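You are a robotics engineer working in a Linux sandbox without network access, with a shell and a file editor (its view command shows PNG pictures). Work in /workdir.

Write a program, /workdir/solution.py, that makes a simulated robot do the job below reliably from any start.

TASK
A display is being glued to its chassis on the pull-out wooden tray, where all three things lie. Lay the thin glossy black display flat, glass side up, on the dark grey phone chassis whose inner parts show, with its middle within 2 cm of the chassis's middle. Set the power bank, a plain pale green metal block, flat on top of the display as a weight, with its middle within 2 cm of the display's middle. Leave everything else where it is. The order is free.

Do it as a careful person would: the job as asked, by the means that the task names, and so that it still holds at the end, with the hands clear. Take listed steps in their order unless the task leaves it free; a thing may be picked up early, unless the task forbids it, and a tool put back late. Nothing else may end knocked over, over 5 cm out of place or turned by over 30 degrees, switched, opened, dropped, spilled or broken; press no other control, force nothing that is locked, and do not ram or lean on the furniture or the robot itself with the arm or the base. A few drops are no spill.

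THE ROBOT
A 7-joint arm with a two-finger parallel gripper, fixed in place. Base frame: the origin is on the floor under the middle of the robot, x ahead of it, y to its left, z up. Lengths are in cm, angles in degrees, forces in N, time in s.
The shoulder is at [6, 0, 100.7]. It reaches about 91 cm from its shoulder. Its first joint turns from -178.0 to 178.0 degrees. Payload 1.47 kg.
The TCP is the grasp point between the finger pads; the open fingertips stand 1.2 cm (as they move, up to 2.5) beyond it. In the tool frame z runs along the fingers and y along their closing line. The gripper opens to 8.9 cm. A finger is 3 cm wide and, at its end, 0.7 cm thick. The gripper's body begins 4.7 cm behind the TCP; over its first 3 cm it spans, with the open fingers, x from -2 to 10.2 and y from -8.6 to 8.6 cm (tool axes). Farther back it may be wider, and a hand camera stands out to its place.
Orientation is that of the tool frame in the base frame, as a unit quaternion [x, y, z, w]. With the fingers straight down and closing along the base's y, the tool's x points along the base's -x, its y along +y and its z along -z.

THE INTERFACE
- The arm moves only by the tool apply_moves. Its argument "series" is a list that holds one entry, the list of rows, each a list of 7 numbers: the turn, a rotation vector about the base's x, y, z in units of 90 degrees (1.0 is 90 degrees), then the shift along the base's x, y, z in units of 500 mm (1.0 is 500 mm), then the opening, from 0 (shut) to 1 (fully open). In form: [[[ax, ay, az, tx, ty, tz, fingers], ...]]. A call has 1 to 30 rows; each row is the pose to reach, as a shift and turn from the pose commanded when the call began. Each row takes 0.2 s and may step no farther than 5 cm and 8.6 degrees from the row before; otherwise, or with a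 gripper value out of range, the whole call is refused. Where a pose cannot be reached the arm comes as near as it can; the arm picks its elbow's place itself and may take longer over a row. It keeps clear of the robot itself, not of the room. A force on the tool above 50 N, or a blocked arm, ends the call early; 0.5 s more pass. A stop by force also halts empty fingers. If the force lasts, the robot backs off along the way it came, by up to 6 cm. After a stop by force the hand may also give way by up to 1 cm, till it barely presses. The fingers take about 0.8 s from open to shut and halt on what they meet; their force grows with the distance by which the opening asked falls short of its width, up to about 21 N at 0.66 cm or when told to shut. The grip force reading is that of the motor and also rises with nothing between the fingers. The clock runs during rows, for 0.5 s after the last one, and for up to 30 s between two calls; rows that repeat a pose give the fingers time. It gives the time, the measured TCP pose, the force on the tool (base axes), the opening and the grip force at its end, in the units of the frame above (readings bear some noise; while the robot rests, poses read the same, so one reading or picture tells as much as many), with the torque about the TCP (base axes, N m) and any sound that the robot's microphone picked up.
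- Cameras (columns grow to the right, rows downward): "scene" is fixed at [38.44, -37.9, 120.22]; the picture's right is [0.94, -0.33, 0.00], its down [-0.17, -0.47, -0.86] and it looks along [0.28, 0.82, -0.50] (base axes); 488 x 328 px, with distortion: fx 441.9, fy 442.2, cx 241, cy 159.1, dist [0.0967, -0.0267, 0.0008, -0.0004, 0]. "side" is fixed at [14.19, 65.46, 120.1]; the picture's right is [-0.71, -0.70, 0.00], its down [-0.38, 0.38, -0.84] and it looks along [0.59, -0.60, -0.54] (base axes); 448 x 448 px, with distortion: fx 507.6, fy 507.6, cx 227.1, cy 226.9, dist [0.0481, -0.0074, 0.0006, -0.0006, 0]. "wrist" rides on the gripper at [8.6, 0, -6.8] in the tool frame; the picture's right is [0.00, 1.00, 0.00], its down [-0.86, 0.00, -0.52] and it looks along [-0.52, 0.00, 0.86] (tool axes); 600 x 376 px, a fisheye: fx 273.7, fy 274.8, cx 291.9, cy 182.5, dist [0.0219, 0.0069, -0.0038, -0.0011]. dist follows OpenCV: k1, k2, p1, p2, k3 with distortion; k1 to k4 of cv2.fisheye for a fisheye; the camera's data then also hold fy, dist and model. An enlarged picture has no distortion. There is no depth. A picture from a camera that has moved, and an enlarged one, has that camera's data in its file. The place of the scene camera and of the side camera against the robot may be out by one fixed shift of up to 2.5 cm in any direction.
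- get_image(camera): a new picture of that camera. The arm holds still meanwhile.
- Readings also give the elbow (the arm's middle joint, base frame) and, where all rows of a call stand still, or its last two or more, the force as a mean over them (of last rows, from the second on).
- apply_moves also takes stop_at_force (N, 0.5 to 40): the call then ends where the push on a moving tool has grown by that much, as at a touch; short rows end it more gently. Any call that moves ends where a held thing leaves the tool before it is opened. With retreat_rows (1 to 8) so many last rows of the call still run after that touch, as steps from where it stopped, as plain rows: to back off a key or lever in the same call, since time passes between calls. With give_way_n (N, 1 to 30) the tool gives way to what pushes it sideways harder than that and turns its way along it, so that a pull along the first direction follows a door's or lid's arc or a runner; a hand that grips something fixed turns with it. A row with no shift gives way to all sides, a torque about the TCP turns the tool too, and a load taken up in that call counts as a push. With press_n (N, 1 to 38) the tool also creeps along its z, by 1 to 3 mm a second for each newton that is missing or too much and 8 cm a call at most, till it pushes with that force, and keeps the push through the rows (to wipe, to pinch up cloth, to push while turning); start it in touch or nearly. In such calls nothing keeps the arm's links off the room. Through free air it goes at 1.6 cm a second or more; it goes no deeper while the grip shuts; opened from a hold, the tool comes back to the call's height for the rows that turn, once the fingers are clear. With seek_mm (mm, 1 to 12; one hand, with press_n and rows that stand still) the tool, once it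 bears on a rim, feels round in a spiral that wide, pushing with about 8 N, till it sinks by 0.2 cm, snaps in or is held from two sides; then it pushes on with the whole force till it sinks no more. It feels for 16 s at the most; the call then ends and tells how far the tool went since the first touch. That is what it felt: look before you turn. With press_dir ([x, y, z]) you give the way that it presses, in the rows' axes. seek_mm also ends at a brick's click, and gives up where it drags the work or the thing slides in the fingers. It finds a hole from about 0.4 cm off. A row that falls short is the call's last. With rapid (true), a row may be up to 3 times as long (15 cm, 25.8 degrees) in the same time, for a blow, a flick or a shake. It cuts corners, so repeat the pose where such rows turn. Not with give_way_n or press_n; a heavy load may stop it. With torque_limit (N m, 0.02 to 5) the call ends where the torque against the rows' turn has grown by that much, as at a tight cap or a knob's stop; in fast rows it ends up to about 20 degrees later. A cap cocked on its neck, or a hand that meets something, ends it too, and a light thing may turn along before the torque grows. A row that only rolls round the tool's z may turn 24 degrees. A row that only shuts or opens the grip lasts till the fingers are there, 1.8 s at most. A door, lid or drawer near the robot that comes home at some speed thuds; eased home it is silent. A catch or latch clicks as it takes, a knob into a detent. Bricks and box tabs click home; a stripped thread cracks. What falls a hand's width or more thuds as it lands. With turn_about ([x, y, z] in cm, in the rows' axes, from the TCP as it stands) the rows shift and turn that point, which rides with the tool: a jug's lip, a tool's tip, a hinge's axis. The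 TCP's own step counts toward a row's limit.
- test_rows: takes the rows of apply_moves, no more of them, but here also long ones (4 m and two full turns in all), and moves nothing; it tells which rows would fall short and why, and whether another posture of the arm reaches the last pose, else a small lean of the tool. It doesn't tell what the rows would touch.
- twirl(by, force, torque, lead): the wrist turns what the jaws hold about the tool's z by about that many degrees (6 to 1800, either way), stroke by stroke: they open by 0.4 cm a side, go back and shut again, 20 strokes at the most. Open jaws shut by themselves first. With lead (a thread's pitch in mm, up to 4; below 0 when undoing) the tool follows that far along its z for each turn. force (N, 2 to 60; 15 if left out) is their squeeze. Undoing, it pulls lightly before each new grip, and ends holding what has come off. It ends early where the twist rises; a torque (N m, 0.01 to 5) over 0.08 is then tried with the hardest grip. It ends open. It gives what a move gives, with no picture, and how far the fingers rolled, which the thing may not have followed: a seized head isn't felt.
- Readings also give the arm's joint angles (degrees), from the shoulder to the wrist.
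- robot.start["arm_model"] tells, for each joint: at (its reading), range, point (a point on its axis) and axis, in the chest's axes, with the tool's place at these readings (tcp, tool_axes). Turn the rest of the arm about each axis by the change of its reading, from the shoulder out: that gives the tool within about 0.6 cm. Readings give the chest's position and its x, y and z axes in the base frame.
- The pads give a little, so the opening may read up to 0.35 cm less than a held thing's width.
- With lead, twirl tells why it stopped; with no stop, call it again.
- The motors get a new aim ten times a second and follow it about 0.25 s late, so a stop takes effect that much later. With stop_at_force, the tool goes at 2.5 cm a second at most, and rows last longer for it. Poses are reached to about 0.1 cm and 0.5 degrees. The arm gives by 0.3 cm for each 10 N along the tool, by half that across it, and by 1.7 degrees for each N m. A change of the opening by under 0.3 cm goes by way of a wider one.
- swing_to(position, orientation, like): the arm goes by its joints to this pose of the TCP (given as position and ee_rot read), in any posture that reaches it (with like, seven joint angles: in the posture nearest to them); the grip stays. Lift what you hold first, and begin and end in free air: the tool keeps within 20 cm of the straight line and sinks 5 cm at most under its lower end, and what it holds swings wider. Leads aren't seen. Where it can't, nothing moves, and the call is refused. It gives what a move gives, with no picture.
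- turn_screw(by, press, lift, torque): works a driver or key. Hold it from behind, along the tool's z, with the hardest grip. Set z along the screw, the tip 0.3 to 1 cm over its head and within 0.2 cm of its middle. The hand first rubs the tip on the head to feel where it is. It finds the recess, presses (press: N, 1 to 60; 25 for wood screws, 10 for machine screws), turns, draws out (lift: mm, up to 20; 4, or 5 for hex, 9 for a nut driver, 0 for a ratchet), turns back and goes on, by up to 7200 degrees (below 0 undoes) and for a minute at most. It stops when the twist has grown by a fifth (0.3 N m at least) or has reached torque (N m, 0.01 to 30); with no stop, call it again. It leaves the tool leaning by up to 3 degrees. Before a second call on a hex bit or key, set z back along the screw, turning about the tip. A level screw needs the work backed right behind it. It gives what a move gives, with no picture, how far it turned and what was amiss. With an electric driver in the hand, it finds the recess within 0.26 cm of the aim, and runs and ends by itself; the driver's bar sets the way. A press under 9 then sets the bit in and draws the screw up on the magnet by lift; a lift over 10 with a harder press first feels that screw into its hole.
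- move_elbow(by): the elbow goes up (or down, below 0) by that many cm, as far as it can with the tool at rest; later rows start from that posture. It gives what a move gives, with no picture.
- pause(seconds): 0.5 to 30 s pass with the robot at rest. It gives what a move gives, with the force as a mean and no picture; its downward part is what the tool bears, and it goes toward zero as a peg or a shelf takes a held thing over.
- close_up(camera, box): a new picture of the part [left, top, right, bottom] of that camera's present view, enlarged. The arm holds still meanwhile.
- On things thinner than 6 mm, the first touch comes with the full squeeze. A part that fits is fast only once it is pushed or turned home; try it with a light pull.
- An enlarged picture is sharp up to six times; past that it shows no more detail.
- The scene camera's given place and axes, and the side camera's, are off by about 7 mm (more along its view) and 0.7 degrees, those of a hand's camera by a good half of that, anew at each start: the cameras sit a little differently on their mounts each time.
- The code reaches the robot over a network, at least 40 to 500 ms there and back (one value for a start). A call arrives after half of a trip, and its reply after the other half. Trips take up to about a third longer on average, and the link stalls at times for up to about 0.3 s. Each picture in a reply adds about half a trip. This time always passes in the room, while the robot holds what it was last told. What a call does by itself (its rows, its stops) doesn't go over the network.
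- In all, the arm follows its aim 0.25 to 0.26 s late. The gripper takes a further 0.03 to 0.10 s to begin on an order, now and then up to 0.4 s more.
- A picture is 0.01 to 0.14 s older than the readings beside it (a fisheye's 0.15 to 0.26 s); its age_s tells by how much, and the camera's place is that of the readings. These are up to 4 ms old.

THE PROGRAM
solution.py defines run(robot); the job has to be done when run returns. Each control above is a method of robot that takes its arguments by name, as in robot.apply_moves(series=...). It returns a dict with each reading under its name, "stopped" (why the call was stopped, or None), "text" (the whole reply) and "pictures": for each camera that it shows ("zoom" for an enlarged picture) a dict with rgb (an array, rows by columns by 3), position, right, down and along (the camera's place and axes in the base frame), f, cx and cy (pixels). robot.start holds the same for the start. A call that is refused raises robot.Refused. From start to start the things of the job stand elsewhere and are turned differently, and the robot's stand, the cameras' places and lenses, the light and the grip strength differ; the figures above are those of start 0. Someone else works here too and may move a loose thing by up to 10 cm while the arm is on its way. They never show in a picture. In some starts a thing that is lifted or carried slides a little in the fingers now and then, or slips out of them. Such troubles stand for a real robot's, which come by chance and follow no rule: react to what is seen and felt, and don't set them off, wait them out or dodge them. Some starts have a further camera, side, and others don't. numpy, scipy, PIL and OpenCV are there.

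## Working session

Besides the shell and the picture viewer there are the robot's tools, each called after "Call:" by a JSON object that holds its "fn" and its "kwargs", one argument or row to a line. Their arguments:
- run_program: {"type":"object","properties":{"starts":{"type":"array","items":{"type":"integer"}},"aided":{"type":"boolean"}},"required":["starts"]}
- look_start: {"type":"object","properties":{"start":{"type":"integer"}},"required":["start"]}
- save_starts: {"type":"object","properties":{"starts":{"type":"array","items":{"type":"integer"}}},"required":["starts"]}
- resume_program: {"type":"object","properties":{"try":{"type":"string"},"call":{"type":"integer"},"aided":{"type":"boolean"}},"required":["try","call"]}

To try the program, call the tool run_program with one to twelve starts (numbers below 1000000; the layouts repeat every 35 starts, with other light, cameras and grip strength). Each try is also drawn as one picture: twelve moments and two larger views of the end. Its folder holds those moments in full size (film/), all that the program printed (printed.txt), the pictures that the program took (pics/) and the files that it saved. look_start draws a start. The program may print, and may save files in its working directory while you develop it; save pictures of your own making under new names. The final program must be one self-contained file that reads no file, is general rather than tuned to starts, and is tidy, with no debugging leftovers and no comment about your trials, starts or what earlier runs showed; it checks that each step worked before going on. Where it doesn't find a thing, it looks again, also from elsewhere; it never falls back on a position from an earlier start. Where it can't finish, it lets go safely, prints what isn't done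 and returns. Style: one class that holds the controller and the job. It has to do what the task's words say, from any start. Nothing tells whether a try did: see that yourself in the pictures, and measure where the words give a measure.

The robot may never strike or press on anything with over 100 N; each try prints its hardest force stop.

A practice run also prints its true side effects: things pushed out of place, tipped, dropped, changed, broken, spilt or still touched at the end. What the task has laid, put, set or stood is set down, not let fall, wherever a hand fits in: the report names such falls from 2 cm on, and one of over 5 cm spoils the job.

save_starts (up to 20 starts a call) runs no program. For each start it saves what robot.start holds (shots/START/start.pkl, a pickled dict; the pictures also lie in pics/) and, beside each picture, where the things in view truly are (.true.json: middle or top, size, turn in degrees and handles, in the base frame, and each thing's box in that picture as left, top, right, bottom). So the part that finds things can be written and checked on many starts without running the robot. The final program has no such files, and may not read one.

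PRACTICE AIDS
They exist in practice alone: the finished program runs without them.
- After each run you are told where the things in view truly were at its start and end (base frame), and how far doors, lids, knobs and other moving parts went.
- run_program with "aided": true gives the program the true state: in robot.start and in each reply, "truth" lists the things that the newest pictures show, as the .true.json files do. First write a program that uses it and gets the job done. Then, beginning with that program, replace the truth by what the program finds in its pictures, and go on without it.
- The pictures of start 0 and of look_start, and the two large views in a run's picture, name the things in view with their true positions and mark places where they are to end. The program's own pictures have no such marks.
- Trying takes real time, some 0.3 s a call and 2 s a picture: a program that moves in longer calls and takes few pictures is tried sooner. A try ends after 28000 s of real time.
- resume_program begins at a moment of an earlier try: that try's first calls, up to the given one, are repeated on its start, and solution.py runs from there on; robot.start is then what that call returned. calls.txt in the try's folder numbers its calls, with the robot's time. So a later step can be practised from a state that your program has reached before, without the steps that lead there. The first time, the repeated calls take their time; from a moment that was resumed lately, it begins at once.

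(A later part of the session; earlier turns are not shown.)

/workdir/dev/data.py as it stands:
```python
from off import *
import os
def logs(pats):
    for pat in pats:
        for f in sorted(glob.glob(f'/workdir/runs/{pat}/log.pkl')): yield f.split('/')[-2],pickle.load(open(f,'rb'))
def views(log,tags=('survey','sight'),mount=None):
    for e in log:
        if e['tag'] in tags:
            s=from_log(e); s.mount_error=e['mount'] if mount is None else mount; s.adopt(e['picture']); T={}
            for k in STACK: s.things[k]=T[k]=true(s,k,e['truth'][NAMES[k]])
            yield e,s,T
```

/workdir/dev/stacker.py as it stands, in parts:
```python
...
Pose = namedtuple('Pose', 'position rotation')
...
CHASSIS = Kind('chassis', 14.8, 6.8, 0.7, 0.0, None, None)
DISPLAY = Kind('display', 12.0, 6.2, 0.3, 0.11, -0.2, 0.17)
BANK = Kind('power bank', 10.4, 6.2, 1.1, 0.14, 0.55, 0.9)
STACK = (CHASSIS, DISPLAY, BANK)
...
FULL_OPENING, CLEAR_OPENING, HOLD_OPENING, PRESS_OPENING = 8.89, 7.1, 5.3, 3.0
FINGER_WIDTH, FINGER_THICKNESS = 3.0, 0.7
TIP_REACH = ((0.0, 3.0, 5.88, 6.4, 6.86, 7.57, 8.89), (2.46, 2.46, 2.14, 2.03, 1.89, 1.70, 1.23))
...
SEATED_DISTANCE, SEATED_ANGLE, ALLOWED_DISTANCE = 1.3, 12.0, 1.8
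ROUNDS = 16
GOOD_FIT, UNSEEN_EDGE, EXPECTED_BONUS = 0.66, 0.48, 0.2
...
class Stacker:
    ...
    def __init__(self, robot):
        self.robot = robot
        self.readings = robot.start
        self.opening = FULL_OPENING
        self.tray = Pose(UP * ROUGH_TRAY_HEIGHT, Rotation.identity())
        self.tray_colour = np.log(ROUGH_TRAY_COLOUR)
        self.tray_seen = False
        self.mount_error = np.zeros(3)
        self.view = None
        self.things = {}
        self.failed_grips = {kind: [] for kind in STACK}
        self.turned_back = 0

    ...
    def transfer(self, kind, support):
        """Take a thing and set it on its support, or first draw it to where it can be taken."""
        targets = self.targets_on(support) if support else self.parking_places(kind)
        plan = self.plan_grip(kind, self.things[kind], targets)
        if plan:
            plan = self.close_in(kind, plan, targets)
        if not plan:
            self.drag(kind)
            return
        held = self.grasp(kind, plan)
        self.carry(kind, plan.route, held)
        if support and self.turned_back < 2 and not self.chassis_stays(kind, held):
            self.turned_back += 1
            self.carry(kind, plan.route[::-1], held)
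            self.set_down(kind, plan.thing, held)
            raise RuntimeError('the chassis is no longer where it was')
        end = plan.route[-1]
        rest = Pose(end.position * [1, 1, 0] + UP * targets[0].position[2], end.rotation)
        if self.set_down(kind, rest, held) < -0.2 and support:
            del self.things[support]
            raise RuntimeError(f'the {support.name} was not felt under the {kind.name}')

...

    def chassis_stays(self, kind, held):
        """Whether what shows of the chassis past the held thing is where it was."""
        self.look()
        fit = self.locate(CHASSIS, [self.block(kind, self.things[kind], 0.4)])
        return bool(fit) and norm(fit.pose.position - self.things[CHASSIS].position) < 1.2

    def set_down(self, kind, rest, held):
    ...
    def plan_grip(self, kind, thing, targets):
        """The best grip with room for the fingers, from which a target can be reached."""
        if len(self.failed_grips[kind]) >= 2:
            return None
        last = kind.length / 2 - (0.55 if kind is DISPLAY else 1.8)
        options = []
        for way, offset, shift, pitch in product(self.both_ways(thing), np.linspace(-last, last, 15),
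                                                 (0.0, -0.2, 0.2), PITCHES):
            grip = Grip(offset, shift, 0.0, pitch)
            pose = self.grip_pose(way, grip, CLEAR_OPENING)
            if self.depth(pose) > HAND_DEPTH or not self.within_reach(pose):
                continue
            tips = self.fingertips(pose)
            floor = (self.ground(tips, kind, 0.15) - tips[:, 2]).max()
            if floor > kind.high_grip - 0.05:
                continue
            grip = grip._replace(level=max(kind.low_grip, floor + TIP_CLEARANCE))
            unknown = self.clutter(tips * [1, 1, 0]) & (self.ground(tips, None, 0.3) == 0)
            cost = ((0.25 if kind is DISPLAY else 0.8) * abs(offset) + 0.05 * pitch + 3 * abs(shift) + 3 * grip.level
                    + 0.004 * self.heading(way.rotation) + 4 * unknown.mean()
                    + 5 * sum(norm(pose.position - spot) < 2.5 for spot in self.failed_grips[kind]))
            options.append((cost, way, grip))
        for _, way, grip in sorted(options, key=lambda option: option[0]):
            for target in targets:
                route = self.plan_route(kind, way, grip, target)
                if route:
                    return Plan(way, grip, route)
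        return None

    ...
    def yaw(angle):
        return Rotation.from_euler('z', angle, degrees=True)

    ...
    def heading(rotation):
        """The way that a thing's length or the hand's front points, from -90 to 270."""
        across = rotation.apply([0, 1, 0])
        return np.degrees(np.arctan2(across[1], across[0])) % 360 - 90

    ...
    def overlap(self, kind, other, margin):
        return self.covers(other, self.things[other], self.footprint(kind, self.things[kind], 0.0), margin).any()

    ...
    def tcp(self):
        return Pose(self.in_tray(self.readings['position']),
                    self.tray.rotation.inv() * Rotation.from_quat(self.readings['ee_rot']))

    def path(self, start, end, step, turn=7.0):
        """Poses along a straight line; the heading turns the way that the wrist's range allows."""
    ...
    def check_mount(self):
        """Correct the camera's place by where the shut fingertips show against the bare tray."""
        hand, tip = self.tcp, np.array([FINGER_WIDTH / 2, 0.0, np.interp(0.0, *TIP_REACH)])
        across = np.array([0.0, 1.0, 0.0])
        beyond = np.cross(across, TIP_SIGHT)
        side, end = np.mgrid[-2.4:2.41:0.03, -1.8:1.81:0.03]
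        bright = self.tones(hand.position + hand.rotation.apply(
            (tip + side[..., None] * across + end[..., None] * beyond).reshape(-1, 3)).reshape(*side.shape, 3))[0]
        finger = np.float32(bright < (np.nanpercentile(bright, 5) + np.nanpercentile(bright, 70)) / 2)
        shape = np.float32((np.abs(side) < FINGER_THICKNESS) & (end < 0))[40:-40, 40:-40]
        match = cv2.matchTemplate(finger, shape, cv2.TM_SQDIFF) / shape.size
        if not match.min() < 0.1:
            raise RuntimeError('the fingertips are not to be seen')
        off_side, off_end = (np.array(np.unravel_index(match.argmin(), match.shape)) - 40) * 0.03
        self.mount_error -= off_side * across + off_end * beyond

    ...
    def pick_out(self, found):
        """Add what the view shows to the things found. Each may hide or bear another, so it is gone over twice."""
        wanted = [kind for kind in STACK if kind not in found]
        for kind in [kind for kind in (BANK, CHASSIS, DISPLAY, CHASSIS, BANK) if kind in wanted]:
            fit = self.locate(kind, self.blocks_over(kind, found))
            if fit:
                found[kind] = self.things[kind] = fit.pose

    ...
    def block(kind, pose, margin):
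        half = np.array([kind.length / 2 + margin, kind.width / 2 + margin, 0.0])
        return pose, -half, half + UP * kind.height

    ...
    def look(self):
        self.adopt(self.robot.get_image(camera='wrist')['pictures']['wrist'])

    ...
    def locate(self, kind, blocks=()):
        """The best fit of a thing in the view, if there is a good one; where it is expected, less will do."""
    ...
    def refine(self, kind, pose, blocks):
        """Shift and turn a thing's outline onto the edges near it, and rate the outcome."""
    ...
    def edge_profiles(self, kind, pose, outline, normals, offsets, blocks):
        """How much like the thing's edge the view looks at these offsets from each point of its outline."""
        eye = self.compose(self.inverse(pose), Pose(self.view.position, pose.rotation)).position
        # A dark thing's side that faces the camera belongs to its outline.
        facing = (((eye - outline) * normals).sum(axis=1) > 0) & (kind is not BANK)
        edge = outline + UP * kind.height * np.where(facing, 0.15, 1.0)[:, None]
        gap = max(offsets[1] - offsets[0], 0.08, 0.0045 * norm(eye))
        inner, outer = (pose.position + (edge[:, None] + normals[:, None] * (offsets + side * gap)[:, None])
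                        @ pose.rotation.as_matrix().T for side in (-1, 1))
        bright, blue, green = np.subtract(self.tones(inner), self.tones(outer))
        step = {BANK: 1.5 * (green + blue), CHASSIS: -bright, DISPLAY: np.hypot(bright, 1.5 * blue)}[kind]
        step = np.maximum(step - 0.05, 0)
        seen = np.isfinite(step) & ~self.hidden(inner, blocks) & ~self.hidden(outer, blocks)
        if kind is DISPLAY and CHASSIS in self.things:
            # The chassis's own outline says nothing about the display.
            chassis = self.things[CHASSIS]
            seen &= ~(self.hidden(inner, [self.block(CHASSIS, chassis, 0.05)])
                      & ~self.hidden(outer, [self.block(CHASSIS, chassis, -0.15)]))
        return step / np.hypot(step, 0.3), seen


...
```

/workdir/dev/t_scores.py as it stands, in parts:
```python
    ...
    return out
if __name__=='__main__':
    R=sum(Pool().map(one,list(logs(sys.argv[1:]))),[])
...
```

View /workdir/dev/v.png

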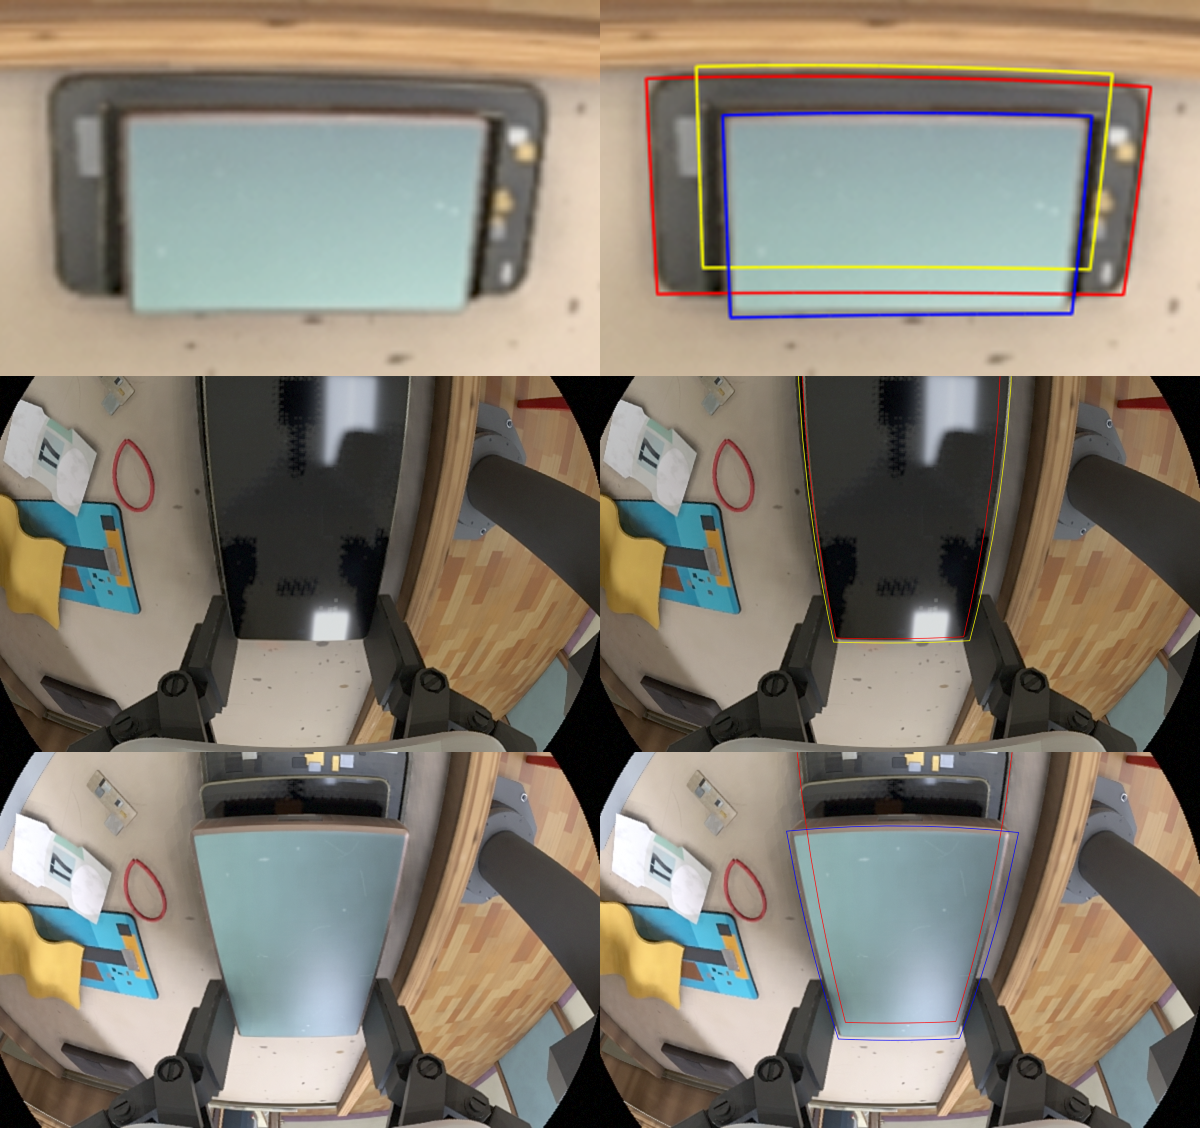

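```bash
cd /workdir/dev && python - <<'E'
s=open('stacker.py').read()
s=s.replace("""    def chassis_stays(self, kind, held):
        \"\"\"Whether what shows of the chassis past the held thing is where it was.\"\"\"
        self.look()
        fit = self.locate(CHASSIS, [self.block(kind, self.things[kind], 0.4)])
        return bool(fit) and norm(fit.pose.position - self.things[CHASSIS].position) < 1.2
""","""    def chassis_stays(self, kind):
        \"\"\"Whether nothing that shows past the held thing speaks against the chassis being where it was.\"\"\"
        self.look()
        blocks = [self.block(kind, self.things[kind], 0.4)]
        fit = self.locate(CHASSIS, blocks) or self.refine(CHASSIS, self.things[CHASSIS], blocks)
        return fit.score > UNSEEN_EDGE - 0.05 and norm(fit.pose.position - self.things[CHASSIS].position) < 1.2
""").replace("self.chassis_stays(kind, held)","self.chassis_stays(kind)")
s=s.replace("0.14, 0.55, 0.9","0.14, 0.3, 0.9").replace("ROUNDS = 16","ROUNDS = 30")
s=s.replace("if len(self.failed_grips[kind]) >= 2:","if len(self.failed_grips[kind]) >= 3:").replace("5 * sum(norm(pose.position - spot) < 2.5","5 * sum(norm(pose.position - spot) < 1.4")
s=s.replace("self.block(CHASSIS, chassis, 0.05)","self.block(CHASSIS, chassis, MARG[0])").replace("ROUNDS = 30","ROUNDS = 30\nMARG=[0.05]")
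open('stacker.py','w').write(s)
E
cat > t_replay.py <<'E'
from data import *
import stacker
from multiprocessing import Pool
def prior(e): return {k:Pose(e['things'][k.name][0],Rotation.from_quat(e['things'][k.name][1])) for k in STACK if k.name in e['things']}
def one(a):
    name,log,marg=a; out=[]
    if marg is not None: stacker.MARG[0]=marg
    for e,s,T in views(log,tags=('survey',)):
        if T[DISPLAY].position[2]<0.1 and marg is not None: continue
        st={k:('on' if T[k].position[2]>0.1 else '')+('covered' if any(s.overlap(k,o,-0.5) for o in STACK[STACK.index(k)+1:]) else '') for k in STACK}
        s.things=prior(e); found={}; s.pick_out(found)
        # errors relative to the chassis's error (calibration is common to all)
        for k in STACK:
            d=(found[k].position-T[k].position)[:2] if k in found else np.array([9,9.])
            if k is not CHASSIS and CHASSIS in found and st[k][:2]=='on': d=d-(found[CHASSIS].position-T[CHASSIS].position)[:2]
            out.append((k.name,st[k],name,e['readings']['time_s'],d))
    return out
if __name__=='__main__':
    L=list(logs(sys.argv[1].split(',')))
    for marg in [float(x) for x in sys.argv[2:]] or [None]:
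        R=sum(Pool().map(one,[(n,l,marg) for n,l in L]),[]); print('marg',marg)
        for key in sorted({r[:2] for r in R}):
            g=sorted([r for r in R if r[:2]==key],key=lambda r:-norm(r[4])); D=np.array([r[4] for r in g])
            print('  ',key,len(g),'mean',D.mean(0).round(2),'sd',D.std(0).round(2),[(r[2],r[3],r[4].round(1).tolist()) for r in g[:2]])
E
time python t_replay.py '010_*,011_*' 0.05 0.3 0.5
```

```text
marg 0.05
   ('chassis', 'covered') 51 mean [-0.23  0.01] sd [0.13 0.12] [('010_start2', 66.0, [-0.5, -0.0]), ('010_start2', 105.8, [-0.5, -0.0])]
   ('display', 'on') 33 mean [0.14 0.02] sd [0.11 0.04] [('011_start7', 184.4, [0.3, 0.1]), ('011_start17', 97.2, [0.3, 0.0])]
   ('display', 'oncovered') 18 mean [0.02 0.07] sd [0.3  0.09] [('011_start7', 221.4, [-1.0, 0.1]), ('010_start9', 214.7, [0.5, -0.1])]
   ('power bank', '') 33 mean [-0.18  0.11] sd [0.16 0.15] [('010_start2', 66.0, [-0.5, 0.1]), ('011_start10', 61.3, [-0.3, 0.3])]
   ('power bank', 'on') 18 mean [0.09 0.01] sd [0.07 0.09] [('010_start9', 101.7, [0.0, -0.3]), ('010_start2', 105.8, [0.2, 0.0])]
marg 0.3
   ('chassis', 'covered') 51 mean [-0.23  0.01] sd [0.13 0.12] [('010_start2', 66.0, [-0.5, -0.0]), ('010_start2', 105.8, [-0.5, -0.0])]
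   ('display', 'on') 33 mean [0.08 0.02] sd [0.16 0.06] [('010_start9', 131.7, [-0.4, 0.2]), ('011_start7', 184.4, [0.4, 0.1])]
   ('display', 'oncovered') 18 mean [0.58 0.55] sd [2.13 1.96] [('010_start9', 101.7, [9.3, 8.6]), ('011_start7', 221.4, [-0.5, 0.1])]
   ('power bank', '') 33 mean [-0.18  0.11] sd [0.16 0.15] [('010_start2', 66.0, [-0.5, 0.1]), ('011_start10', 61.3, [-0.3, 0.3])]
   ('power bank', 'on') 18 mean [0.1  0.01] sd [0.07 0.09] [('010_start9', 101.7, [0.0, -0.3]), ('010_start2', 105.8, [0.2, 0.0])]
marg 0.5
   ('chassis', 'covered') 51 mean [-0.23  0.01] sd [0.13 0.12] [('010_start2', 66.0, [-0.5, -0.0]), ('010_start2', 105.8, [-0.5, -0.0])]
   ('display', 'on') 33 mean [0.08 0.02] sd [0.15 0.04] [('010_start9', 131.7, [-0.4, 0.1]), ('011_start7', 184.4, [0.3, 0.1])]
   ('display', 'oncovered') 18 mean [0.59 0.55] sd [2.13 1.96] [('010_start9', 101.7, [9.3, 8.6]), ('011_start7', 221.4, [-0.5, 0.1])]
   ('power bank', '') 33 mean [-0.18  0.11] sd [0.16 0.15] [('010_start2', 66.0, [-0.5, 0.1]), ('011_start10', 61.3, [-0.3, 0.3])]
   ('power bank', 'on') 18 mean [0.1  0.01] sd [0.07 0.09] [('010_start9', 101.7, [0.0, -0.3]), ('010_start2', 105.8, [0.2, 0.0])]
real	3m26.279s
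user	5m52.650s
sys	0m3.070s
```

```bash
cd /workdir/dev && sed -i 's/self.block(CHASSIS, chassis, MARG\[0\])/self.block(CHASSIS, chassis, 0.3)/; /^MARG=/d' stacker.py && cat > t_bias.py <<'E'
from data import *
import collections
G=collections.defaultdict(list)
for name,log in logs(sys.argv[1].split(',')):
    seen=set()
    for e,s,T in views(log):
        for k in STACK:
            if T[k].position[2]>0.1 or any(s.overlap(k,o,0) for o in STACK if o is not k): continue
            if e['tag']=='sight' and norm((s.tcp.position-T[k].position)[:2])>6: continue
            key=(e['tag'],k.name,round(s.tcp.position[2]/6))
            if key in seen: continue
            seen.add(key)
            f=s.refine(k,T[k],[]); d=f.pose.position-T[k].position
            if f.score>0.7: G[key].append(s.yaw(-s.heading(s.tcp.rotation)).apply(d)[:2])
    print(name,e['mount'].round(2),end='; ')
print()
for k in sorted(G): print(k,len(G[k]),np.mean(G[k],0).round(2),np.std(G[k],0).round(2))
E
python t_bias.py '010_*,011_*'
```

```text
010_start0 [ 0.43  0.3  -0.31]; 010_start2 [ 0.3   0.12 -0.29]; 010_start3 [ 0.12 -0.33 -0.4 ]; 010_start5 [-0.45 -0.18  0.29]; 010_start8 [-0.37 -0.18  0.67]; 010_start9 [0.17 0.15 0.07]; 011_start1 [ 0.06 -0.42 -0.03]; 011_start10 [0.26 0.18 0.01]; 011_start12 [0.23 0.09 0.28]; 011_start13 [ 0.31 -0.3  -0.15]; 011_start15 [ 0.3  -0.24 -0.05]; 011_start16 [ 0.81 -0.12  0.08]; 011_start17 [0.36 0.39 0.52]; 011_start19 [ 0.46 -0.06 -0.4 ]; 011_start4 [0.02 0.6  0.51]; 011_start6 [ 0.38 -0.24  0.19]; 011_start7 [0.49 0.39 0.05]; 
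('sight', 'display', 1) 17 [-0.17  0.02] [0.07 0.05]
('sight', 'display', 2) 16 [-0.15  0.04] [0.07 0.08]
('sight', 'power bank', 1) 17 [-0.18  0.03] [0.04 0.04]
('sight', 'power bank', 2) 17 [-0.13  0.03] [0.07 0.08]
('survey', 'chassis', 4) 17 [-0.23  0.01] [0.11 0.1 ]
('survey', 'display', 4) 17 [-0.18 -0.01] [0.16 0.13]
('survey', 'power bank', 4) 17 [-0.19  0.14] [0.18 0.16]
```

```bash
cd /workdir/dev && python - <<'E'
s=open('stacker.py').read()
s=s.replace("FINGER_WIDTH, FINGER_THICKNESS = 3.0, 0.7","FINGER_WIDTH, FINGER_THICKNESS, TIP_ROUNDING = 3.0, 0.7, 0.14")
s=s.replace("& (end < 0))[40:-40, 40:-40]","& (end < -TIP_ROUNDING))[40:-40, 40:-40]")
open('stacker.py','w').write(s)
E
cat stacker.py wrap_truth.py > ../solution.py; python -c "import sys; sys.path.insert(0,'/workdir'); import solution"
```

```text
(no output)
```

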